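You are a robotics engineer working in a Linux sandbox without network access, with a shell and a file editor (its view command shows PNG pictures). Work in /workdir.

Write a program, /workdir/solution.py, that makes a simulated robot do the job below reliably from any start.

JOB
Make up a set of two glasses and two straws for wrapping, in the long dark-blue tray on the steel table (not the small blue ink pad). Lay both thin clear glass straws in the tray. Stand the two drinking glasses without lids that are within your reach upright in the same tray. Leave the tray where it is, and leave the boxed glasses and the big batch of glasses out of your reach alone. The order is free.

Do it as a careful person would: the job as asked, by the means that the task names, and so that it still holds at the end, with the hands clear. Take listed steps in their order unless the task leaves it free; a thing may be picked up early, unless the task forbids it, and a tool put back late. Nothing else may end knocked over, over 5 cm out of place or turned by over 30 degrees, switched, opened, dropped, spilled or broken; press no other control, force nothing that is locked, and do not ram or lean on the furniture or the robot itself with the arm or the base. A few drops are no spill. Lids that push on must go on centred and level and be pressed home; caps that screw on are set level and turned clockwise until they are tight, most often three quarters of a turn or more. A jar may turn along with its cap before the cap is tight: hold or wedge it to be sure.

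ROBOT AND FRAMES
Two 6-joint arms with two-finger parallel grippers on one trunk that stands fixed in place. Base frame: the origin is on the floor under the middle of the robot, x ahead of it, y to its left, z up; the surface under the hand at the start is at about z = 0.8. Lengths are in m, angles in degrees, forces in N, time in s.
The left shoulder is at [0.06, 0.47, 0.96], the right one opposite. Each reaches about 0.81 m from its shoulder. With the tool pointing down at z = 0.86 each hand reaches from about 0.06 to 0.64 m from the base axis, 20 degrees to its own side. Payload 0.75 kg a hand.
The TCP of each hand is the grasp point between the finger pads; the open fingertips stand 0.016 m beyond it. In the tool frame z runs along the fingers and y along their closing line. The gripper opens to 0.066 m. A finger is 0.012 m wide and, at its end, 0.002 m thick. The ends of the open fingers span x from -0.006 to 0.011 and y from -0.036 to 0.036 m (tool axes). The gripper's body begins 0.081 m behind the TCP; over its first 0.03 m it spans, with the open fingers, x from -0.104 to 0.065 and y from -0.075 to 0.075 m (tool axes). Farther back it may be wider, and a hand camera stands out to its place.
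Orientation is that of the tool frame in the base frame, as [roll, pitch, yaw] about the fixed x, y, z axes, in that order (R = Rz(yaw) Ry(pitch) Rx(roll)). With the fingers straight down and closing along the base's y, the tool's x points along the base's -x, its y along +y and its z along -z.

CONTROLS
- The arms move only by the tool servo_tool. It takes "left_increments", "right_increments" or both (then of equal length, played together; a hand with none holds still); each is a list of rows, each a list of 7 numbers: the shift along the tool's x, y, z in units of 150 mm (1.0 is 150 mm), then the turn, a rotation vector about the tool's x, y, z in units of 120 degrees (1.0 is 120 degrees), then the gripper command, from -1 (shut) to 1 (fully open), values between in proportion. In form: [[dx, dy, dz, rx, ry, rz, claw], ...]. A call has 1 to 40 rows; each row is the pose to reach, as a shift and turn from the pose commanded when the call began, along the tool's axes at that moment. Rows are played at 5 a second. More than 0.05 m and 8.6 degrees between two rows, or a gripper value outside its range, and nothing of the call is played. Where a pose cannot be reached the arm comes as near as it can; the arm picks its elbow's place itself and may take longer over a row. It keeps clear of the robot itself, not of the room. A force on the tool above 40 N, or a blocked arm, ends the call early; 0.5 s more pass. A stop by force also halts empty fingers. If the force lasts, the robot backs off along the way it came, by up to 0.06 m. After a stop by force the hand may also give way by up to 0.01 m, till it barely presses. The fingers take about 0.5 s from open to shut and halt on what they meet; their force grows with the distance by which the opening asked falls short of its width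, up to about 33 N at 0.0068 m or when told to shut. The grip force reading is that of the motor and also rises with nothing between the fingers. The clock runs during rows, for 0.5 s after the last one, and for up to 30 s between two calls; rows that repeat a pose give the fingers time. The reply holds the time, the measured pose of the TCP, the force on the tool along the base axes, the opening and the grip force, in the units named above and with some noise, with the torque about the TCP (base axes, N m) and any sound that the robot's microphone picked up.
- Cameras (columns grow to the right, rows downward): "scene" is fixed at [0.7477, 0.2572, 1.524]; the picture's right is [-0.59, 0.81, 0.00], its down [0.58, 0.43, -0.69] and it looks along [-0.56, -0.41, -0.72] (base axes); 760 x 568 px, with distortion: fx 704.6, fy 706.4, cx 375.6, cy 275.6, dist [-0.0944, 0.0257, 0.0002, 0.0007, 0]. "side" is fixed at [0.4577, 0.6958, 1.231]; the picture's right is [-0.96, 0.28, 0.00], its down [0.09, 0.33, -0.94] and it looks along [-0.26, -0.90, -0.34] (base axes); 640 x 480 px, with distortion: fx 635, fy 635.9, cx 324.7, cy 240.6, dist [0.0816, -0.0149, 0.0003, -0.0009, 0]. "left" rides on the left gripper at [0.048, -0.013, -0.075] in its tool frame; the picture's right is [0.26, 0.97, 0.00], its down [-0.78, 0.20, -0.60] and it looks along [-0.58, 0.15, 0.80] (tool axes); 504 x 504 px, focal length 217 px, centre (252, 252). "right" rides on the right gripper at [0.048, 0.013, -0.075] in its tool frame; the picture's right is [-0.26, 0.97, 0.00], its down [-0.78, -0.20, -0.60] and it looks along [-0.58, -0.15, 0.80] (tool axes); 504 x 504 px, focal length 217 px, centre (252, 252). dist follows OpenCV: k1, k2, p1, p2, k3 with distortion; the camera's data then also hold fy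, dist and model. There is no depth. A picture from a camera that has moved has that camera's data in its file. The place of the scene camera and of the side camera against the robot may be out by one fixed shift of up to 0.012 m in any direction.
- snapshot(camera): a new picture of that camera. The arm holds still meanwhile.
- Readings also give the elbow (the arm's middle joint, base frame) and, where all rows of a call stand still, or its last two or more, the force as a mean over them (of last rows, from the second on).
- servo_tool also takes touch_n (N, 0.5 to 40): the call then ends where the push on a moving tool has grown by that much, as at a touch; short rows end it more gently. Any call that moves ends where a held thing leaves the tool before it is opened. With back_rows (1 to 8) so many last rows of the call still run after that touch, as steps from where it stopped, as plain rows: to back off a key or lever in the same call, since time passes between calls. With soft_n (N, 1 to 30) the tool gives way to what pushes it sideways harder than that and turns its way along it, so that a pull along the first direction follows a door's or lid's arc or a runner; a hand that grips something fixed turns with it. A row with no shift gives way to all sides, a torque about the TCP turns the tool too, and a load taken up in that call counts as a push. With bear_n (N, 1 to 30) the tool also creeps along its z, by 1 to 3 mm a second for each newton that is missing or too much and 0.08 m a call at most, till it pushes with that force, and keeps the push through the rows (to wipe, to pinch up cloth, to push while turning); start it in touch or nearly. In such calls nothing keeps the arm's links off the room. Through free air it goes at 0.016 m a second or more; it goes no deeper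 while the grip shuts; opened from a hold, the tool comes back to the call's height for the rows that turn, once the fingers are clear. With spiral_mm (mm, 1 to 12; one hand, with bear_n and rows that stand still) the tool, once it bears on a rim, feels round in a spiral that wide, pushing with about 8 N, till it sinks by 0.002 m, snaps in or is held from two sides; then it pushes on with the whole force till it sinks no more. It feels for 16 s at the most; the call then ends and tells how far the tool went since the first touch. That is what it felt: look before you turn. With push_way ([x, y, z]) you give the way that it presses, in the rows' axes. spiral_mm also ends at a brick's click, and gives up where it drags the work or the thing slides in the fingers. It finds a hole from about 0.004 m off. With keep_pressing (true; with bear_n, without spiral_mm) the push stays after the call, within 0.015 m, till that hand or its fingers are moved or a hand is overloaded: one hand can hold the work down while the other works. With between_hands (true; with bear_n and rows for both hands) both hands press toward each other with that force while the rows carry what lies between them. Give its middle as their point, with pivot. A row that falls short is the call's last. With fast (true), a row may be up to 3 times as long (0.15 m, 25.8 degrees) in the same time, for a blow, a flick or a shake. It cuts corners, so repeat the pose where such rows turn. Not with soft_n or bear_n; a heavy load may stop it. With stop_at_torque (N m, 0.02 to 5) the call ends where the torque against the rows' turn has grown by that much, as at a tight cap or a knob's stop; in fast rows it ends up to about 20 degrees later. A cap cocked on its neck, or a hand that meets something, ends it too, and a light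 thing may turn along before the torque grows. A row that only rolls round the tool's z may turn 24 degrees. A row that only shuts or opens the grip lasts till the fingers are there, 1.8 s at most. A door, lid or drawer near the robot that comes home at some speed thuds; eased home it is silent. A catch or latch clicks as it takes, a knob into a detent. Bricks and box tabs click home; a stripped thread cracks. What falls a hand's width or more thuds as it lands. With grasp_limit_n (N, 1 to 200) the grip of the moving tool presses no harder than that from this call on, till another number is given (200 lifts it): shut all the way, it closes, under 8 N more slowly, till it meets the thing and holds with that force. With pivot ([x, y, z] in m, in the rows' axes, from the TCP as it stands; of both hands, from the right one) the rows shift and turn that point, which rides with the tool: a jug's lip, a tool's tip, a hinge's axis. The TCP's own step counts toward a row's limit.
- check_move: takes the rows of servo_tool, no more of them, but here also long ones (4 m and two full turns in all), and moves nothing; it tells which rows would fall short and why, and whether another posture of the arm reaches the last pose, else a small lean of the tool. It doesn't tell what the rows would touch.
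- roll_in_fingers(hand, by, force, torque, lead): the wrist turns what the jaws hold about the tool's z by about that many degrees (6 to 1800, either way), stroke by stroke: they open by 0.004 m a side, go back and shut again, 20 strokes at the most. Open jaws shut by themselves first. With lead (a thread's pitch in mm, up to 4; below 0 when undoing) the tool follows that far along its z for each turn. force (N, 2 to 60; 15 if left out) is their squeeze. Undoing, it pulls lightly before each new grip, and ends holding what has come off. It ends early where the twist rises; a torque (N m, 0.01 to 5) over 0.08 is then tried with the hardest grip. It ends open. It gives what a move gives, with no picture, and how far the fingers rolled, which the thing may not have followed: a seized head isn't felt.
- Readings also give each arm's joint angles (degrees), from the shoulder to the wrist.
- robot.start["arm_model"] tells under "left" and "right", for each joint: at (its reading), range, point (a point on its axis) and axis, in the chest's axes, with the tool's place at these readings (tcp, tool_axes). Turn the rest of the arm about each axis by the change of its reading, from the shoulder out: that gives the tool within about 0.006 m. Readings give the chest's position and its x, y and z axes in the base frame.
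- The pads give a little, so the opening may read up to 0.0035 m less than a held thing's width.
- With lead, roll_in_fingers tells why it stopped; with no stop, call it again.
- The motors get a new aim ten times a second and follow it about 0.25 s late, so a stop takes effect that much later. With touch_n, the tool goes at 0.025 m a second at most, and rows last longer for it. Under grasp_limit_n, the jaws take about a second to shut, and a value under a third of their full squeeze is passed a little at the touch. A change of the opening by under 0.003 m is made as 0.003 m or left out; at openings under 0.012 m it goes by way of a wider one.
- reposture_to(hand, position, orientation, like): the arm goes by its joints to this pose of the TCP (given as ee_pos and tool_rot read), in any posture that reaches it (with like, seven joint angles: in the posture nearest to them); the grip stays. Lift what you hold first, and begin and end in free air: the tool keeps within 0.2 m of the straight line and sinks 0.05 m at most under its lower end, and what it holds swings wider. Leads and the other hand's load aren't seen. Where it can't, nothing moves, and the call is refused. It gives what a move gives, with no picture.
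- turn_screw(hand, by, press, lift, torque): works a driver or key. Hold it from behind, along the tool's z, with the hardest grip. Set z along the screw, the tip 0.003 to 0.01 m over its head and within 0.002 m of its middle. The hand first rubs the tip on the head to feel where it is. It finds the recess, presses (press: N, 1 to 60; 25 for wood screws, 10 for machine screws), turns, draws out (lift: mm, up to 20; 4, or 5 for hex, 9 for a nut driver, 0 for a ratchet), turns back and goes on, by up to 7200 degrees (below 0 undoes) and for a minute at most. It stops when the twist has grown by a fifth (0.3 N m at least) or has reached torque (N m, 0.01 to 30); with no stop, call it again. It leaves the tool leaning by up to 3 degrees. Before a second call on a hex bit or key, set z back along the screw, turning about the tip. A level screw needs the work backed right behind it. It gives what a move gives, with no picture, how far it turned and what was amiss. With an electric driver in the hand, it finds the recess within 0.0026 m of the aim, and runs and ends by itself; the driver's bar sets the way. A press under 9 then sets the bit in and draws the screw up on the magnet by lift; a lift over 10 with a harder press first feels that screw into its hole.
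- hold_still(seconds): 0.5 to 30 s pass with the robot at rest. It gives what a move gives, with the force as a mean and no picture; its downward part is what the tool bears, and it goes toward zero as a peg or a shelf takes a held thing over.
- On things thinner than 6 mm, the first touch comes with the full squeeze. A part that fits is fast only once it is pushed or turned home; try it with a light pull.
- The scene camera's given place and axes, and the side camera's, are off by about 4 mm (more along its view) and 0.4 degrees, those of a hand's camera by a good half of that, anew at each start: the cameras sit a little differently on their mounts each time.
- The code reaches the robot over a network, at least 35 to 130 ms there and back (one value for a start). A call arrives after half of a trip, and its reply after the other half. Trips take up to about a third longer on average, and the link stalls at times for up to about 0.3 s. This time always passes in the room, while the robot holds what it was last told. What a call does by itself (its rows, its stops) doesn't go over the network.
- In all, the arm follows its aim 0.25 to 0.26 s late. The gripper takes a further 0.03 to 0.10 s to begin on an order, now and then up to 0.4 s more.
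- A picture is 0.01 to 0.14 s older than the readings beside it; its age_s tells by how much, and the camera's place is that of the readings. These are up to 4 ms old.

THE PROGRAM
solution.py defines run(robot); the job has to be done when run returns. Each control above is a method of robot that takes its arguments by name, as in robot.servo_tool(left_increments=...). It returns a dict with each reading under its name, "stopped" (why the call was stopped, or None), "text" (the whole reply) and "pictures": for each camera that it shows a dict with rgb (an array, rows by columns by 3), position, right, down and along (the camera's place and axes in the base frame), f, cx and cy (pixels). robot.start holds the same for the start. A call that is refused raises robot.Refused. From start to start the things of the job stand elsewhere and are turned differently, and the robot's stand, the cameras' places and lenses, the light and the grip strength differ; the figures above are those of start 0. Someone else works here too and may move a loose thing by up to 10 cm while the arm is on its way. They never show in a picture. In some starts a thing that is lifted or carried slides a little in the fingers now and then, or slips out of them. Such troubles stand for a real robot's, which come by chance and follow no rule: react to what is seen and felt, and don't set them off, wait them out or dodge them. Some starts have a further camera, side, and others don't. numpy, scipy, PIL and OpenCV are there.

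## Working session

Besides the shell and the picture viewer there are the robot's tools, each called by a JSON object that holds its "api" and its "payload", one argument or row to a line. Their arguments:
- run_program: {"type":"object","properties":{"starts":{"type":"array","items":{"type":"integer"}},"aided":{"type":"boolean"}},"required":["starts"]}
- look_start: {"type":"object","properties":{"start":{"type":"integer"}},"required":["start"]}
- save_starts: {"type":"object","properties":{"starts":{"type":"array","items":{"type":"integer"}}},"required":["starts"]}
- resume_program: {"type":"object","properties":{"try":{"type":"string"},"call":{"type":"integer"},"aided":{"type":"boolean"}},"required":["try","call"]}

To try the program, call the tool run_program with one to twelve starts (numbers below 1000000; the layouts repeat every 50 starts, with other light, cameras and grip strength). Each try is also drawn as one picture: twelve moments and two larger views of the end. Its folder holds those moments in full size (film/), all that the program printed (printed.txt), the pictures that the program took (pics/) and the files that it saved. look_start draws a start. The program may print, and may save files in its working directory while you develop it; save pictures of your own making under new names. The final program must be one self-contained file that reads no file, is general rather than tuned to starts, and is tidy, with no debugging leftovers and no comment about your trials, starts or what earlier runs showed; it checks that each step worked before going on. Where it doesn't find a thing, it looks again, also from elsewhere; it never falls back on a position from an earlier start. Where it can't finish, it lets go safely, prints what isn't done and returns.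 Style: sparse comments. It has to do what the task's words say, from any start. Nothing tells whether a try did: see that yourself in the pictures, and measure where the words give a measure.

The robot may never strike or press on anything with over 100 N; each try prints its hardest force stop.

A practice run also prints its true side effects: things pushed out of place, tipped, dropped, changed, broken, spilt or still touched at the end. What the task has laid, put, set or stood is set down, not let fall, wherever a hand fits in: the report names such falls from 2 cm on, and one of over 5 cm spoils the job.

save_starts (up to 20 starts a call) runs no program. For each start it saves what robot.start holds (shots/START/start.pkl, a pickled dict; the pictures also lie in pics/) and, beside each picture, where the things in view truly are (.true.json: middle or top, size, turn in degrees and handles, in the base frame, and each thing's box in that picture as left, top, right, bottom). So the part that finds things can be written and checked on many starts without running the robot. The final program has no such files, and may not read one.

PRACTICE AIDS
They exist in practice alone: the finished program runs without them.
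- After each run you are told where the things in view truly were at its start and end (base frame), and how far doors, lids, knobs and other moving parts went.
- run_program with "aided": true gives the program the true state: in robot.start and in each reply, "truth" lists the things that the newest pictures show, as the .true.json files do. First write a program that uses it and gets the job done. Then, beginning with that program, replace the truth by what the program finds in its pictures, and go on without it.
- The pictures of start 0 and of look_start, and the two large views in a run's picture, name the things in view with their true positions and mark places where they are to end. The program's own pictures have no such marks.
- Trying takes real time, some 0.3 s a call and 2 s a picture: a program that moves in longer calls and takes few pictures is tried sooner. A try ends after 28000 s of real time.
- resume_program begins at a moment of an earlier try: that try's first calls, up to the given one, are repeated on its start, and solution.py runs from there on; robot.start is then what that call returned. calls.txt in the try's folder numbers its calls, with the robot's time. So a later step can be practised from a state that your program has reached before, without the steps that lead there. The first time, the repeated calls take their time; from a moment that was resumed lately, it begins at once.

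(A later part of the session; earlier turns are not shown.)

```bash
cd /workdir/src; cat a_core.py b_views.py
```

```text
"""Lays two glass straws in the blue tray and stands two glasses between them."""
import contextlib
import itertools
from collections import namedtuple
from functools import cached_property

import cv2
import numpy as np
from scipy.spatial.transform import Rotation

HANDS = ("left", "right")
UP = np.array([0.0, 0.0, 1.0])
TABLE = 0.8
FLOOR = TABLE + 0.004
TRAY_HALF, TRAY_INNER, TRAY_TOP = np.array([0.1195, 0.0595]), np.array([0.114, 0.054]), 0.022
TRAY_HEIGHT, TRAY_CORNER, TRAY_DRAFT = 0.02, 0.008, 0.0025
STRAW_HALF, STRAW_R = 0.1, 0.004
GLASS_R, RIM_R, RIM_BEAD, GLASS_HEIGHT = 0.0355, 0.0325, 0.0012, 0.147
FULL_OPENING = 0.066


# ---------------------------------------------------------------- geometry

def unit(v):
    return v / np.maximum(np.linalg.norm(v, axis=-1, keepdims=True), 1e-12)


def heading(angle):
    return np.array([np.cos(angle), np.sin(angle), 0.0])


def rot_x(a):
    return np.array([[1, 0, 0], [0, np.cos(a), -np.sin(a)], [0, np.sin(a), np.cos(a)]])


def rot_y(a):
    return np.array([[np.cos(a), 0, np.sin(a)], [0, 1, 0], [-np.sin(a), 0, np.cos(a)]])


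def rot_z(a):
    return np.array([[np.cos(a), -np.sin(a), 0], [np.sin(a), np.cos(a), 0], [0, 0, 1]])


def rotation(vector):
    return cv2.Rodrigues(np.array(vector, float))[0]


def rotation_vector(R):
    return Rotation.from_matrix(R).as_rotvec()


def wrap(angle, period=2 * np.pi):
    return (angle + period / 2) % period - period / 2


def pose(position, R=np.eye(3)):
    T = np.eye(4)
    T[:3, :3], T[:3, 3] = R, position
    return T


def nudge(x):
    return pose(x[:3], rotation(x[3:]))


def carried(T, points):
    return points @ T[:3, :3].T + T[:3, 3]


def within(T, points):
    return (points - T[:3, 3]) @ T[:3, :3]


def shifted(T, by):
    return pose(T[:3, 3] + by, T[:3, :3])


def flat_pose(x, y, yaw, z=0.0):
    return pose([x, y, z], rot_z(yaw))


def yaw_of(T):
    return np.arctan2(T[1, 0], T[0, 0])


def tilt(axis):
    return np.arccos(np.clip(axis[2], -1, 1))


def leaning(axis):
    """The least turn that takes the vertical to this axis."""
    return rotation(unit(np.cross(UP, axis)) * tilt(axis))


def pointing_down(yaw, pitch=0.0, roll=0.0):
    """Tool axes with the camera facing yaw; pitch leans the fingers that way, roll to its left."""
    return rot_z(yaw) @ rot_x(roll) @ rot_y(np.pi - pitch)


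def read_pose(reply, hand):
    R = Rotation.from_euler("xyz", reply[hand + "_tool_rot"], degrees=True).as_matrix()
    return pose(reply[hand + "_ee_pos"], R)


def camera_pose(picture):
    u, _, v = np.linalg.svd(np.array([picture["right"], picture["down"], picture["along"]], float).T)
    return pose(picture["position"], u @ v)


class Chain:
    """One arm: base turn, shoulder, elbow and a spherical wrist."""

    def __init__(self, start, hand):
        model = start["arm_model"][hand]
        shoulder, elbow, wrist = np.array(model["point"])[[1, 3, 5]]
        self.shoulder = shoulder + start["chest position"]
        self.upper = np.linalg.norm(elbow - shoulder)
        self.fore = np.linalg.norm(wrist - elbow)
        self.hand = np.linalg.norm(model["tcp"] - wrist)

    def links(self, q):
        """Points on the joints' axes, the axes and the tool's pose."""
        base = rot_z(q[0])
        fore = base @ rot_y(q[1] + q[2])
        elbow = self.shoulder + self.upper * (base @ rot_y(q[1]))[:, 2]
        wrist = elbow + self.fore * fore[:, 2]
        fork = fore @ rot_z(q[3])
        tool = fork @ rot_y(q[4]) @ rot_z(q[5])
        points = np.array([self.shoulder, self.shoulder, elbow, wrist, wrist, wrist])
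        axes = np.array([UP, base[:, 1], base[:, 1], fore[:, 2], fork[:, 1], tool[:, 2]])
        return points, axes, pose(wrist + self.hand * tool[:, 2], tool)

    def tool(self, q):
        return self.links(q)[2]

    def joints(self, T):
        """Joint angles for a tool pose; out of reach, the elbow comes out straight."""
        w = T[:3, 3] - self.hand * T[:3, 2] - self.shoulder
        bend = np.arccos(np.clip((w @ w - self.upper ** 2 - self.fore ** 2) / (2 * self.upper * self.fore), -1, 1))
        turn = np.arctan2(w[1], w[0])
        lean = np.arctan2(np.hypot(w[0], w[1]), w[2])
        lean -= np.arctan2(self.fore * np.sin(bend), self.upper + self.fore * np.cos(bend))
        R = (rot_z(turn) @ rot_y(lean + bend)).T @ T[:3, :3]
        return np.array([turn, lean, bend, np.arctan2(R[1, 2], R[0, 2]),
                         np.arccos(np.clip(R[2, 2], -1, 1)), np.arctan2(R[2, 1], -R[2, 0])])


# ---------------------------------------------------------------- pictures

# One finger as boxes (x from, x to, thickness, z) whose hull hides part of the hand camera's picture.
FINGER = ((-0.003, 0.013, 0.004, 0.018), (-0.006, 0.023, 0.026, -0.026), (-0.014, 0.026, 0.05, -0.075))


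def finger_corners(side, opening):
    return np.array([[x, side * (opening / 2 + y), z]
                     for x0, x1, thick, z in FINGER for x in (x0, x1) for y in (-0.002, thick)])


def smooth(image, sigma):
    return cv2.GaussianBlur(image, (0, 0), sigma)


def gradient(image):
    return (cv2.Sobel(image, -1, 1, 0) + 1j * cv2.Sobel(image, -1, 0, 1)) / 8


def ridge_filter(angle, length=4.5):
    y, x = np.mgrid[-11:12, -11:12]
    along, across = x * np.cos(angle) + y * np.sin(angle), y * np.cos(angle) - x * np.sin(angle)
    window = np.exp(-0.5 * (along / length) ** 2 - 0.5 * across ** 2)
    kernel = window * (np.average(across ** 2, weights=window) - across ** 2)
    return (kernel / np.linalg.norm(kernel)).astype(np.float32)


def channels(z):
    return np.stack([z.real, z.imag], -1).astype(np.float32)


class View:
    """A picture with its lens. T is the best estimate of the camera's pose; casts gathers its colour cast."""

    def __init__(self, name, picture, casts):
        self.name = name
        self.given = self.T = camera_pose(picture)
        self.focal = np.array([picture["f"], picture.get("fy", picture["f"])])
        self.centre = np.array([picture["cx"], picture["cy"]]) - 0.5
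        self.dist = picture.get("dist")
        self.rgb = rgb = np.asarray(picture["rgb"])[..., :3].astype(np.float32)
        self.grey = rgb.mean(2)
        soft = smooth(rgb, 0.8) + 8
        self.blue = np.log(soft[..., 2] / soft[..., 0])
        plain = (self.grey > 60) & (self.grey < 240)
        if plain.any():
            casts.append(np.median(self.blue[plain]))
        self.blue -= np.median(casts or [0.0])
        green = np.log(soft[..., 1] / soft[..., 0])
        self.tray_colour = (self.blue > 0.3) & (green > 0.33 * self.blue) & (green < 0.95 * self.blue)
        self.clear = np.ones(self.grey.shape, np.uint8)
        self.clear[:3] = self.clear[-3:] = self.clear[:, :3] = self.clear[:, -3:] = 0

    @property
    def eye(self):
        return self.T[:3, 3]

    def noise(self, energy):
        plain = (self.clear > 0) & (self.grey > 35) & (self.grey < 225)
        return float(np.median(energy[plain])) + 0.05 if plain.any() else 1.0

    @cached_property
    def lines(self):
        """Fine lines, as vectors at twice their normals' angles; steps and grain count little."""
        detail = self.grey - cv2.medianBlur(self.grey.astype(np.uint8), 7)
        angles = np.arange(12) * np.pi / 12
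        power = np.stack([cv2.filter2D(detail, -1, ridge_filter(a)) ** 2 for a in angles], -1)
        steps = smooth(np.abs(gradient(smooth(self.grey, 2) - smooth(self.grey, 5))) ** 2, 2)
        total = smooth(power.sum(-1), 1.2) + 1.5 * self.noise(power.sum(-1)) + 150 * steps
        return smooth(power @ channels(-np.exp(2j * angles)), 1.2) / total[..., None]

    @cached_property
    def edges(self):
        """Edges of any contrast, in the same form."""
        slope = gradient(smooth(self.grey, 0.7))
        energy = np.abs(slope) ** 2
        scale = (smooth(energy, 2.5) + 4 * self.noise(energy)) * np.sqrt(1 + energy / smooth(energy + 1e-3, 2.5))
        return channels(slope * slope / scale) * self.clear[..., None]

    def project(self, points, T=None):
        T = self.T if T is None else T
        c = within(T, points)
        xy = c[..., :2] / np.maximum(c[..., 2:], 1e-3)
        if self.dist is not None:
            k1, k2, p1, p2, k3 = self.dist
            x, y = xy[..., 0], xy[..., 1]
            r = np.minimum(x * x + y * y, 1.0)
            xy = np.stack([x * k + 2 * p1 * x * y + p2 * (r + 2 * x * x),
                           y * k + 2 * p2 * x * y + p1 * (r + 2 * y * y)], -1)
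        return np.clip(xy * self.focal + self.centre, -2e4, 2e4)

    def hide(self, corners, T=None, margin=0):
        hull = cv2.convexHull(self.project(corners, T).round().astype(np.int32))
        cv2.fillConvexPoly(self.clear, hull, 0)
        cv2.polylines(self.clear, [hull], True, 0, 1 + 2 * margin)

    def sees(self, uv):
        return sample(self.clear, uv) > 0

    def across(self, points, tangents):
        """Pixels of the points of an edge and the edge's normals in the picture."""
        uv = self.project(points)
        t = unit(self.project(points + 1e-4 * tangents) - uv)
        return uv, np.stack([-t[..., 1], t[..., 0]], -1)

    def slopes(self, points, normals):
        """Pixels along the normals per metre that the points move."""
        steps = self.project(points[:, None] + 1e-5 * np.eye(3)) - self.project(points)[:, None]
        return np.einsum("nij,nj->ni", steps, normals) * 1e5


def sample(image, uv):
    flat = uv.reshape(-1, 2).astype(np.float32)
    width = 1024
    grid = np.zeros((len(flat) // width + 1, width, 2), np.float32)
    grid.reshape(-1, 2)[:len(flat)] = flat
    values = cv2.remap(image, grid, None, cv2.INTER_LINEAR)
    return values.reshape((-1,) + image.shape[2:])[:len(flat)].reshape(uv.shape[:-1] + image.shape[2:])


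def sample_complex(image, uv):
    return sample(image, uv) @ np.array([1, 1j], np.complex64)


def strongest_step(view, image, uv, normals, reach):
    """Where the image rises most steeply along each normal: the pixel, and the rise there."""
    steps = np.arange(-reach - 1, reach + 1.01, 0.5)
    along = np.stack([normals[:, 1], -normals[:, 0]], -1)
    line = uv[:, None] + steps[:, None] * normals[:, None]
    values = sum(sample(image, line + k * along[:, None]) for k in (-1.5, 0, 1.5)) / 3
    seen = view.sees(line)
    rise = (values[:, 4:] - values[:, :-4]) * (seen[:, 4:] & seen[:, :-4])
    best = np.clip(rise.argmax(1), 1, rise.shape[1] - 2)
    rows = np.arange(len(uv))
    a, b, c = (rise[rows, best + k] for k in (-1, 0, 1))
    peak = (b >= a) & (b >= c) & (a != 0) & (c != 0) & seen[:, len(steps) // 2]
    offset = steps[best + 2] + 0.25 * np.clip((a - c) / np.minimum(a - 2 * b + c, -1e-6), -1, 1)
    return uv + offset[:, None] * normals, b * peak


# ---------------------------------------------------------------- the tray

def beyond_tray(tray, points):
    """How far points are outside the tray's inner wall; below zero inside."""
    return (np.abs(within(tray, points)[..., :2]) - TRAY_INNER).max(-1)


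def tray_outline(eye):
    """Points of the tray's silhouette from an eye, all in the tray's frame, with outward normals."""
    inner = TRAY_HALF - TRAY_CORNER
    points, normals = [], []
    for axis, side in itertools.product((0, 1), (-1, 1)):
        along = np.linspace(-1, 1, int(inner[1 - axis] / 0.003)) * inner[1 - axis]
        wall = np.zeros((len(along), 3))
        wall[:, 1 - axis] = along
        foot = TRAY_HALF[axis] - TRAY_DRAFT
        faces_eye = side * eye[axis] > foot + TRAY_DRAFT * eye[2] / TRAY_HEIGHT
        wall[:, axis] = side * (foot if faces_eye else TRAY_HALF[axis])
        wall[:, 2] = 0.0 if faces_eye else TRAY_HEIGHT
        points.append(wall)
        normals.append(np.tile(side * np.eye(3)[axis], (len(along), 1)))
    return np.concatenate(points), np.concatenate(normals)


def tray_edges(view, tray, reach):
    """Matches the tray's outline in a view: points in the tray's frame, pixels, normals."""
    local, outward = tray_outline(within(tray, view.eye))
    points, outward = carried(tray, local), outward @ tray[:3, :3].T
    uv, normals = view.across(points, np.cross(outward, UP))
    normals *= np.sign(np.sum((view.project(points + 1e-3 * outward) - uv) * normals, 1))[:, None]
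    found, rise = strongest_step(view, -view.blue, uv, normals, reach)
    good = (rise > 0.1) & (sample(view.blue, found - 2.5 * normals) > 0.25)
    sharp, rise = strongest_step(view, view.rgb[..., 0], found, normals, 1.5)
    found[rise > 8] = sharp[rise > 8]
    return local[good], found[good], normals[good]


def hide_walls(view, tray, near_only=False):
    """Masks the tray's walls, which hide some of its floor and whose rims look much like straws."""
    for axis, side in itertools.product((0, 1), (-1, 1)):
        if near_only and side * within(tray, view.eye)[axis] < TRAY_HALF[axis]:
            continue
        marks = np.linspace(-1, 1, 7) * TRAY_HALF[1 - axis]
        for ends in zip(marks, marks[1:]):
            wall = np.array([[side * (TRAY_HALF[axis] - inset), end, z] for end in ends
                             for inset, z in ((0.002, 0), (0, TRAY_TOP), (0.003, TRAY_TOP))])
            wall = carried(tray, wall[:, [axis, 1 - axis, 2]])
            if within(view.T, wall)[:, 2].min() > 0.02:
                view.hide(wall, margin=2)


def ground_grid(step, x_range=(0.12, 0.72), y_range=(-0.45, 0.55)):
    x, y = np.meshgrid(np.arange(*x_range, step), np.arange(*y_range, step), indexing="ij")
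    return np.stack([x, y, np.full(x.shape, TABLE)], -1)


def find_tray(views):
    """Rough pose of the tray-sized patch of tray colour, or None."""
    step = 0.005
    grid = ground_grid(step) + [0, 0, TRAY_HEIGHT / 2]
    votes, looks = 0.0, 0.3
    for view in views:
        uv = view.project(grid)
        seen = view.sees(uv)
        votes, looks = votes + seen * sample(view.tray_colour.astype(np.float32), uv), looks + seen
    share = (votes / looks).astype(np.float32)
    offsets = np.stack(np.meshgrid(*[np.arange(-34, 35) * step] * 2, indexing="ij"), -1)
    best = (0.12, None)
    for yaw in np.radians(np.arange(0, 180, 3)):
        outside = (np.abs(offsets @ rot_z(yaw)[:2, :2]) - TRAY_HALF).max(-1)
        inside, ring = outside < 0.002, (outside > 0.004) & (outside < 0.03)
        score = cv2.filter2D(share, -1, inside / inside.sum() - 0.5 * ring / ring.sum(), borderType=cv2.BORDER_CONSTANT)
        if score.max() > best[0]:
            best = (score.max(), flat_pose(*grid.reshape(-1, 3)[score.argmax(), :2], yaw, TABLE))
    return best[1]


def edge_rows(view, points, found, normals):
    """Misses in pixels and their slopes against a shift and turn (about the origin) of the points."""
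    slopes = view.slopes(points, normals)
    return np.sum((view.project(points) - found) * normals, 1), np.c_[slopes, np.cross(points, slopes)]


def twists(points, axes):
    return np.c_[np.cross(points, axes), axes].T


def frame_twists(T):
    """Base-frame twists of small shifts along and turns about a frame's own axes."""
    return np.c_[np.r_[T[:3, :3], np.zeros((3, 3))], twists(T[:3, 3], T[:3, :3].T)]
```

```bash
cd /workdir/src; cat m_motion.py p_plan.py
```

```text
# ---------------------------------------------------------------- moving the arms

# For each joint: a constant part, and a part per metre that the wrist is out from the shoulder.
FRICTION = np.radians([[0.14, 0.25, 0.32, 0.16, 0.2, 0.16], [0.0, 1.8, 0.26, 0.0, 0.2, 0.0]])
SAG = np.radians([[0.0, 0.14, -0.25, 0.0, 0.0, 0.0], [0.0, -3.25, -0.36, 0.0, 0.0, 0.0]])
TRIM_LIMIT = np.radians([[1.2], [0.4]])
STRETCHED = np.radians(48)


class Trouble(Exception):
    """A step did not work; the things have to be looked at afresh."""


def gap(T0, T1):
    """Distance and angle between two poses."""
    cosine = (np.sum(T0[:3, :3] * T1[:3, :3]) - 1) / 2
    return np.linalg.norm(T1[:3, 3] - T0[:3, 3]), np.arccos(np.clip(cosine, -1, 1))


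def posed(stance):
    return pose(stance[:3], pointing_down(*stance[3:]))


def along_path(stances, stride, turn, gently=False):
    """Poses along a path of stances, at most about a stride or a turn apart."""
    steps = np.diff(stances, axis=0)
    spans = np.maximum(np.linalg.norm(steps[:, :3], axis=1) / stride, np.linalg.norm(steps[:, 3:], axis=1) / turn)
    marks = np.r_[0, np.cumsum(spans + 1e-6)]
    count = np.arange(np.ceil(marks[-1]) + 2 * (gently and marks[-1] > 1))
    pace = np.minimum(np.minimum(count, count[::-1]) + 1, 3 if gently else 1)
    times = np.cumsum(pace) / pace.sum() * marks[-1]
    return [posed(s) for s in np.array([np.interp(times, marks, column) for column in np.transpose(stances)]).T]


class Arm:
    """Moves one hand to true poses, allowing for its joints' offsets, sag and friction."""

    def __init__(self, robot, rig, hand):
        self.robot, self.rig, self.hand, self.chain = robot, rig, hand, rig.chain[hand]
        self.side = 1 if hand == "left" else -1
        self.aperture, self.load = FULL_OPENING, None
        self.take(robot.start)
        self.way, self.trim = np.zeros(6), np.zeros((2, 6))
        self.commanded, self.lost = self.chain.tool(self.q), True

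    def take(self, reply):
        self.stopped = reply.get("stopped") or ("out of reach" if "out of reach" in reply["text"] else None)
        self.q = self.chain.joints(read_pose(reply, self.hand))
        self.angles, self.opening = list(reply[self.hand + "_joint angles"]), reply[self.hand + "_opening"]

    @property
    def pose(self):
        return self.chain.tool(self.q + self.rig.offset[self.hand])

    def joints(self, T):
        return self.chain.joints(T) - self.rig.offset[self.hand]

    def stance(self, T):
        """Position, yaw, pitch and roll, with the yaw inside the wrist's range."""
        yaw, roll, rest = Rotation.from_matrix(T[:3, :3]).as_euler("ZXY")
        turn = self.joints(T)[0]
        return np.r_[T[:3, 3], turn + wrap(yaw - turn), wrap(np.pi - rest), roll]

    def strain(self, T):
        """How awkward a pose is; infinite where the arm can't take it."""
        _, lean, elbow, twist, wrist, roll = np.degrees(self.joints(T))
        if not (lean < 79 and 17 < elbow < 150 and abs(twist) < 110 and 12 < wrist < 122 and abs(roll) < 165):
            return np.inf
        stretch = max(0, 55 - elbow) ** 2 / 200 + max(0, 40 - elbow) ** 2 / 25
        return stretch + max(0, wrist - 108) / 10 + max(0, abs(roll) - 140) / 20

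    def aim(self, q):
        """The angles to ask for so that the joints stop at q, coming the way that they are going."""
        out = np.array([1, self.chain.upper * np.sin(q[1]) + self.chain.fore * np.sin(q[1] + q[2])])
        return q + out @ SAG + self.trim[0] + self.way * (out @ FRICTION + self.trim[1])

    def anchor(self):
        """Rows count from the commanded pose, which is only known roughly at first and after a stop."""
        self.way, self.lost = np.zeros(6), False
        T = self.chain.tool(self.aim(self.q))
        angles = Rotation.from_matrix(T[:3, :3]).as_euler("xyz", degrees=True)
        with contextlib.suppress(self.robot.Refused):
            self.take(self.robot.reposture_to(hand=self.hand, position=T[:3, 3].tolist(),
                                              orientation=angles.tolist(), like=self.angles))
            self.commanded = self.chain.tool(self.q) if self.stopped else T

    def play(self, commands, **options):
        """Sends commanded poses; False where a call ended early."""
        claw = float(np.clip(2 * self.aperture / FULL_OPENING - 1, -1, 1))
        while commands:
            rows, last = [], self.commanded
            while commands and len(rows) < 40:
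                distance, angle = gap(last, commands[0])
                parts = np.ceil(max(distance / 0.048, angle / np.radians(8.3)))
                step = np.linalg.inv(last) @ commands[0]
                last = commands.pop(0) if parts <= 1 else last @ nudge(np.r_[step[:3, 3], rotation_vector(step[:3, :3])] / parts)
                step = np.linalg.inv(self.commanded) @ last
                rows.append(np.r_[step[:3, 3] / 0.15, np.degrees(rotation_vector(step[:3, :3])) / 120, claw].tolist())
            self.take(self.robot.servo_tool(**{self.hand + "_increments": rows}, **options))
            self.commanded = last
            if self.stopped:
                self.commanded, self.lost = self.chain.tool(self.q), True
                return False
        return True

    def trace(self, poses):
        if self.lost:
            self.anchor()
        commands, before = [], self.q
        for T in poses:
            q = before + wrap(self.joints(T) - before)
            self.way = np.clip(self.way + (q - before) / np.radians(0.06), -1, 1)
            commands.append(self.chain.tool(self.aim(q)))
            before = q
        return self.play(commands + commands[-1:])

    def follow(self, *path, speed):
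        stances = [self.stance(T) for T in (self.pose, *path)]
        poses = along_path(stances, speed / 5, np.radians(min(6.4, 52 * speed)), gently=True)
        if self.trace(poses):
            return True
        # With the elbow nearly straight, the joints' friction alone can read as too much force.
        if "force" in self.stopped and self.q[2] < STRETCHED:
            return self.trace(poses[np.argmin([gap(self.pose, T)[0] for T in poses]):])
        return False

    def move(self, *path, speed=0.18):
        """Goes through free air, and learns from what it falls short by."""
        if not self.follow(*path, speed=speed):
            raise Trouble(f"the {self.hand} arm was stopped: {self.stopped}")
        if gap(self.pose, path[-1])[0] > 0.025:
            raise Trouble(f"the {self.hand} arm is held up")
        miss = wrap(self.joints(path[-1]) - self.q) * (np.abs(self.way) == 1)
        self.trim = np.clip(self.trim + [0.45 * miss, 0.2 * miss * self.way], -TRIM_LIMIT, TRIM_LIMIT)

    def settle(self, T, tolerance=0.0015):
        for _ in range(3):
            if gap(self.pose, T)[0] > tolerance:
                self.move(T, speed=0.05)

    def grip(self, aperture, rows=4, **options):
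        self.aperture = aperture
        return self.play([self.commanded] * rows, **options)


# ---------------------------------------------------------------- planning

TIP = np.array([0.005, 0.0, 0.016])
BODY = lattice(np.linspace(-0.104, 0.07, 8), np.linspace(-0.075, 0.075, 7), (-0.075, -0.13))
CRUISE, STRAW_LIFT, GLASS_LIFT, OVER_WALL = 1.0, 0.037, 0.026, 0.04
STRAW_LANE, LANE_ROLL = 0.044, np.radians(22)
STRAW_ALONGS, STRAW_PITCHES = (-0.075, -0.05, -0.03, 0, 0.03), np.radians([0, 10, 20, 30])
PINCH_R, PINCH_DEPTH, PINCH_APERTURE = 0.0315, 0.022, 0.03
GLASS_PITCHES = np.radians([10, 15, 20, 25, 30])
SLOTS = np.linspace(-0.068, 0.068, 11)
TOO_RISKY = 25

Glass = namedtuple("Glass", "rim axis")
StrawPlan = namedtuple("StrawPlan", "cost arm straw way along pitch roll aperture lane facing")
GlassPlan = namedtuple("GlassPlan", "cost arm glass spot pitch yaw spot_yaw")


class Block:
    """An upright obstacle. Coming within its margin costs, touching it costs its weight."""

    def __init__(self, frame, half, radius, top, margin, weight):
        self.frame, self.half, self.radius = frame, half, radius
        self.top, self.margin, self.weight = top, margin, weight

    def distance(self, points):
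        out = np.abs(within(self.frame, points)[..., :2]) - self.half
        aside = np.linalg.norm(np.maximum(out, 0), axis=-1) + np.minimum(out.max(-1), 0) - self.radius
        above = points[..., 2] - self.top
        return np.hypot(np.maximum(aside, 0), np.maximum(above, 0)) + np.minimum(np.maximum(aside, above), 0)

    def cost(self, points):
        return self.weight * np.maximum(1 - self.distance(points).min(-1) / self.margin, 0) ** 2


# The robot's own stand, and the sides of the table where other equipment is kept.
SURROUNDINGS = [Block(pose([-0.33, 0, 0]), (0.5, 1), 0, 0.88, 0.02, 25),
                Block(pose([0.62, -0.45, 0]), (0.1, 0.2), 0.04, 1.1, 0.05, 1.5),
                Block(pose([0.42, -0.45, 0]), (0.1, 0.25), 0.01, 0.84, 0.02, 0.5),
                Block(pose([0.45, 0.6, 0]), (0.1, 0.22), 0.01, 0.88, 0.02, 1.5)]


def glass_block(rim):
    return Block(pose(rim), (0, 0), GLASS_R, rim[2], 0.02, 30)


def straw_block(straw):
    top = straw_line(straw)[:, 2].max() + STRAW_R
    return Block(flat_pose(*straw[:2, 3], yaw_of(straw)), (STRAW_HALF, 0), STRAW_R, top, 0.007, 4)


def wall_blocks(tray, weight=1):
    return [Block(tray @ pose(np.r_[way * (TRAY_HALF - 0.003), 0]), np.abs(way[::-1]) * TRAY_HALF, 0.003,
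                  TABLE + TRAY_TOP, 0.004, weight) for way in np.r_[np.eye(2), -np.eye(2)]]


def hand_points(aperture):
    levels = np.array([finger_corners(side, aperture).reshape(3, 4, 3) for side in (-1, 1)])
    shares = np.linspace(0, 1, 5)[:, None, None, None, None]
    return np.r_[BODY, (levels[:, :-1] * (1 - shares) + levels[:, 1:] * shares).reshape(-1, 3)]


def arm_links(arm):
    """Clouds of points whose hulls cover the upper arm, the forearm and the hand."""
    shoulder, elbow, wrist = arm.chain.links(arm.q)[0][1:4, None] + lattice(*[(-0.05, 0.05)] * 3)
    return np.r_[shoulder, elbow], np.r_[elbow, wrist], np.r_[wrist, carried(arm.pose, hand_points(arm.opening))]


def between_fingers(aperture):
    return lattice((-0.004, 0.013), np.linspace(-0.5, 0.5, 9) * (aperture - 0.004), (0.017, 0.008, 0))


def straw_points(straw):
    return carried(straw, lattice(np.linspace(-0.11, 0.11, 15), (-STRAW_R, STRAW_R), (-STRAW_R,)))


def glass_points(rim):
    return rim + np.array([GLASS_R * heading(a) - h * UP for a in np.arange(16) * np.pi / 8 for h in (0, GLASS_HEIGHT)])


def risks(arm, poses, points, blocks):
    """For each pose, its strain plus how near the forearm and the points on the tool come to the blocks."""
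    T = np.array(poses)
    wrist = T[:, :3, 3] - arm.chain.hand * T[:, :3, 2]
    back = unit((arm.chain.shoulder - wrist) * [1, 1, 0]) + 0.2 * UP
    forearm = wrist[:, None] + np.linspace(0, 0.15, 4)[:, None] * back[:, None] - 0.035 * UP
    world = np.concatenate([points @ T[:, :3, :3].transpose(0, 2, 1) + T[:, None, :3, 3], forearm], 1)
    return np.array([arm.strain(one) for one in T]) + sum(block.cost(world) for block in blocks)


def overhead(arm, T):
    """The pose at cruising height above another, drawn in as far as the arm needs."""
    inward = unit((arm.chain.shoulder - T[:3, 3]) * [1, 1, 0])
    options = [shifted(T, max(CRUISE - T[2, 3], 0) * UP + pull * inward) for pull in np.arange(0, 0.16, 0.01)]
    return next((o for o in options if arm.strain(o) < max(arm.strain(T), 1) + 1), options[-1])


def route(arm, start, goal, points, blocks, level):
    """A clear way, over the top or else level: its worst risk and its poses."""
    first, last = arm.stance(start), arm.stance(goal)
    if level:
        vias = np.array([first + (last - first) * share for share in (1 / 3, 2 / 3)])
    else:
        vias = np.array([arm.stance(overhead(arm, T)) for T in (start, goal)])
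    floor = risks(arm, [start, goal], points, blocks).max()

    def rate(vias):
        path = along_path([first, *vias, last], 0.012, np.radians(5))
        values = risks(arm, path, points, blocks)
        return values.max() + 0.02 * values.sum() + 0.03 * len(path), values.max()

    random, (cost, worst) = np.random.default_rng(0), rate(vias)
    spread = np.array([0.05, 0.05, 0, 0.4, 0, 0] if level else [0.03, 0.03, 0.02, 0.2, 0.1, 0])
    for _ in range(150):
        if worst < floor + 1:
            break
        trial = vias + random.normal(size=(random.integers(1, 3), 6)) * spread * random.uniform(0.2, 1.5)
        rating = rate(trial)
        if rating[0] < cost:
            vias, (cost, worst) = trial, rating
    return worst, [posed(via) for via in vias] + [goal]


def reaching(point, R, depth):
    """The tool's pose with a point between the fingers, that deep behind their tips."""
    return pose(point - R @ (TIP - depth * UP), R)


def straw_grip(straw, along, pitch, roll):
    """The camera faces along the straw's x axis."""
    R = straw[:3, :3] @ pointing_down(0, pitch, roll)
    return reaching(carried(straw, np.array([along, 0, 0])), R, STRAW_R - 0.006 * np.sin(abs(pitch)))


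def aloft(straw, along):
    """A straw as it is carried, with its longer end the higher, since that droops."""
    return flat_pose(*straw[:2, 3], yaw_of(straw), TABLE + STRAW_R + STRAW_LIFT) @ pose(0, rot_y(1.4 * along))


def lane_grips(tray, lane, facing, along, pitch):
    """The straw is shown over the tray's dark floor, held over its lane, and laid with the fingers leaning outward."""
    shown, laid = (tray @ flat_pose(0, share * lane * STRAW_LANE, np.pi * (facing < 0), FLOOR + STRAW_R - TABLE)
                   for share in (0.3, 1))
    return [straw_grip(straw, along, pitch, share * lane * facing * LANE_ROLL)
            for straw, share in ((aloft(shown, along), 0.3), (aloft(laid, along), 1), (laid, 1))]


def laying(tray, plan):
    return lane_grips(tray, plan.lane, plan.facing, plan.along, plan.pitch)


def carrying(plan):
    """The tool's pose with the straw just lifted, and the straw's points in the tool's frame."""
    straw = aloft(plan.straw @ plan.way, plan.along)
    grip = straw_grip(straw, plan.along, plan.pitch, plan.roll)
    return grip, within(grip, straw_points(straw))


def straw_picks(arm, tray, straw, along, pitch, blocks):
    """The few best ways to close the fingers on a straw at one point, with no wall between them."""
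    options = list(itertools.product((np.eye(4), flat_pose(0, 0, np.pi)), np.radians([0, -12, 12, -22, 22])))
    grips, picks = [straw_grip(straw @ way, along, pitch, roll) for way, roll in options], []
    for aperture, extra in ((0.032, 0), (0.02, 1), (0.015, 3)):
        gaps = np.array([carried(grip, between_fingers(aperture)) for grip in grips])
        costs = risks(arm, grips, hand_points(aperture), blocks + wall_blocks(tray))
        costs += extra + sum(wall.cost(gaps) for wall in wall_blocks(tray, 6))
        picks += [(cost + 14 * roll ** 2, grip, way, roll, aperture)
                  for cost, grip, (way, roll) in zip(costs, grips, options)]
    return sorted(picks, key=lambda pick: pick[0])[:6]


def plan_straw(arms, tray, straw, lane, blocks):
    """The best way to take a straw to one side of the tray, or None."""
    plans = []
    for arm, along, pitch in itertools.product(arms, STRAW_ALONGS, STRAW_PITCHES):
        picks = straw_picks(arm, tray, straw, along, pitch, blocks)
        for facing in (-1, 1):
            poses = lane_grips(tray, lane, facing, along, pitch)
            base = risks(arm, poses, hand_points(0.014), blocks).max() + 12 * (pitch - np.radians(12)) ** 2
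            base += max(50 * (along + 0.05), -150 * (along + 0.05))
            for cost, grip, way, roll, aperture in picks:
                cost += base + 0.5 * (arm.stance(poses[-1])[3] - arm.stance(grip)[3]) ** 2
                plans.append(StrawPlan(cost, arm, straw, way, along, pitch, roll, aperture, lane, facing))
    best = None
    for plan in sorted(plans, key=lambda p: p.cost)[:12]:
        if plan.cost < (best.cost if best else TOO_RISKY):
            start, load = carrying(plan)
            worst, _ = route(plan.arm, start, laying(tray, plan)[0], np.r_[hand_points(0.008), load], blocks, True)
            if plan.cost + worst / 2 < (best.cost if best else TOO_RISKY):
                best = plan._replace(cost=plan.cost + worst / 2)
    return best


def glass_grip(arm, rim, yaw, pitch):
    """One finger inside the rim and one outside, with the glass on the arm's own side of the hand."""
    R = pointing_down(yaw, pitch)
    return reaching(rim - arm.side * PINCH_R * R[:, 1] - PINCH_DEPTH / 2 * np.cos(pitch) * UP, R, PINCH_DEPTH / 2)


def glass_grips(arms, rim, blocks):
    """For each arm and pitch, the least risk of working a glass at that place, and the yaw for it."""
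    grips = {}
    for arm, pitch in itertools.product(arms, GLASS_PITCHES):
        away = rim - arm.chain.shoulder
        turns = np.radians(np.arange(-75, 76, 15))
        yaws = np.arctan2(away[1], away[0]) + turns
        poses = [shifted(glass_grip(arm, rim, yaw, pitch), z * UP) for z in (0, OVER_WALL) for yaw in yaws]
        costs = risks(arm, poses, hand_points(PINCH_APERTURE), blocks).reshape(2, -1).max(0) + 0.2 * turns ** 2
        grips[arm, pitch] = costs.min(), yaws[costs.argmin()]
    return grips


def plan_transfer(glass, picks, spot, places):
    plans = [GlassPlan(picks[key][0] + places[key][0] + 12 * (key[1] - GLASS_PITCHES[0]) ** 2 + 3,
                       key[0], glass, spot, key[1], picks[key][1], places[key][1]) for key in picks]
    return min(plans, key=lambda plan: plan.cost)


def slots_in(tray, straws):
    """Places for a glass's rim in the tray, midway between the straws, each with its cost."""
    lines = [within(tray, straw_line(straw, 41)) for straw in straws if beyond_tray(tray, straw_line(straw, 9)).min() < 0]
    slots = []
    for x in SLOTS:
        sides = [line[np.abs(line[:, 0] - x).argmin(), 1] for line in lines]
        left, right = (min([side * y for y in sides if side * y > 0], default=STRAW_LANE) for side in (1, -1))
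        aside = np.clip((left - right) / 2, -0.008, 0.008)
        overlap = max(GLASS_R + STRAW_R - min(left - aside, right + aside), 0)
        rim = carried(tray, np.array([x, aside, FLOOR + GLASS_HEIGHT - TABLE]))
        slots.append((rim, (x / SLOTS[-1]) ** 6 + (overlap / 0.004) ** 3))
    return slots


def plan_glasses(arms, slots, loose, standing, spots):
    """The first move of the best way to bring the loose glasses to the slots, by way of a spot if need be."""
    slots, slot_costs = zip(*slots)
    blocks = SURROUNDINGS + [glass_block(glass.rim) for glass in standing]
    at_slots = [glass_grips(arms, rim, blocks) for rim in slots]
    at_spots = [glass_grips(arms, rim, blocks) for rim in spots]
    onward = [[plan_transfer(None, picks, slot, places).cost for picks in at_spots]
              for slot, places in zip(slots, at_slots)]
    moves = []
    for glass in loose:
        picks = glass_grips(arms, glass.rim, blocks + [glass_block(other.rim) for other in loose if other is not glass])
        relays = [plan_transfer(glass, picks, spot, places) for spot, places in zip(spots, at_spots)]
        moves.append([min([plan_transfer(glass, picks, slot, places)]
                          + [relay._replace(cost=relay.cost + rest) for relay, rest in zip(relays, rests)],
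                          key=lambda plan: plan.cost) for slot, places, rests in zip(slots, at_slots, onward)])

    def cost(choice):
        rims = [glass.rim for glass in standing] + [slots[k] for k in choice]
        crowding = sum(glass_block(a).cost(glass_points(b)) for a, b in itertools.combinations(rims, 2))
        return crowding + sum(ways[k].cost + slot_costs[k] for ways, k in zip(moves, choice))

    choice = min(itertools.product(range(len(slots)), repeat=len(loose)), key=cost)
    plans = [ways[k] for ways, k in zip(moves, choice) if ways[k].cost < TOO_RISKY]
    return max(plans, key=lambda plan: plan.spot[0], default=None) if cost(choice) < 2 * TOO_RISKY else None
```

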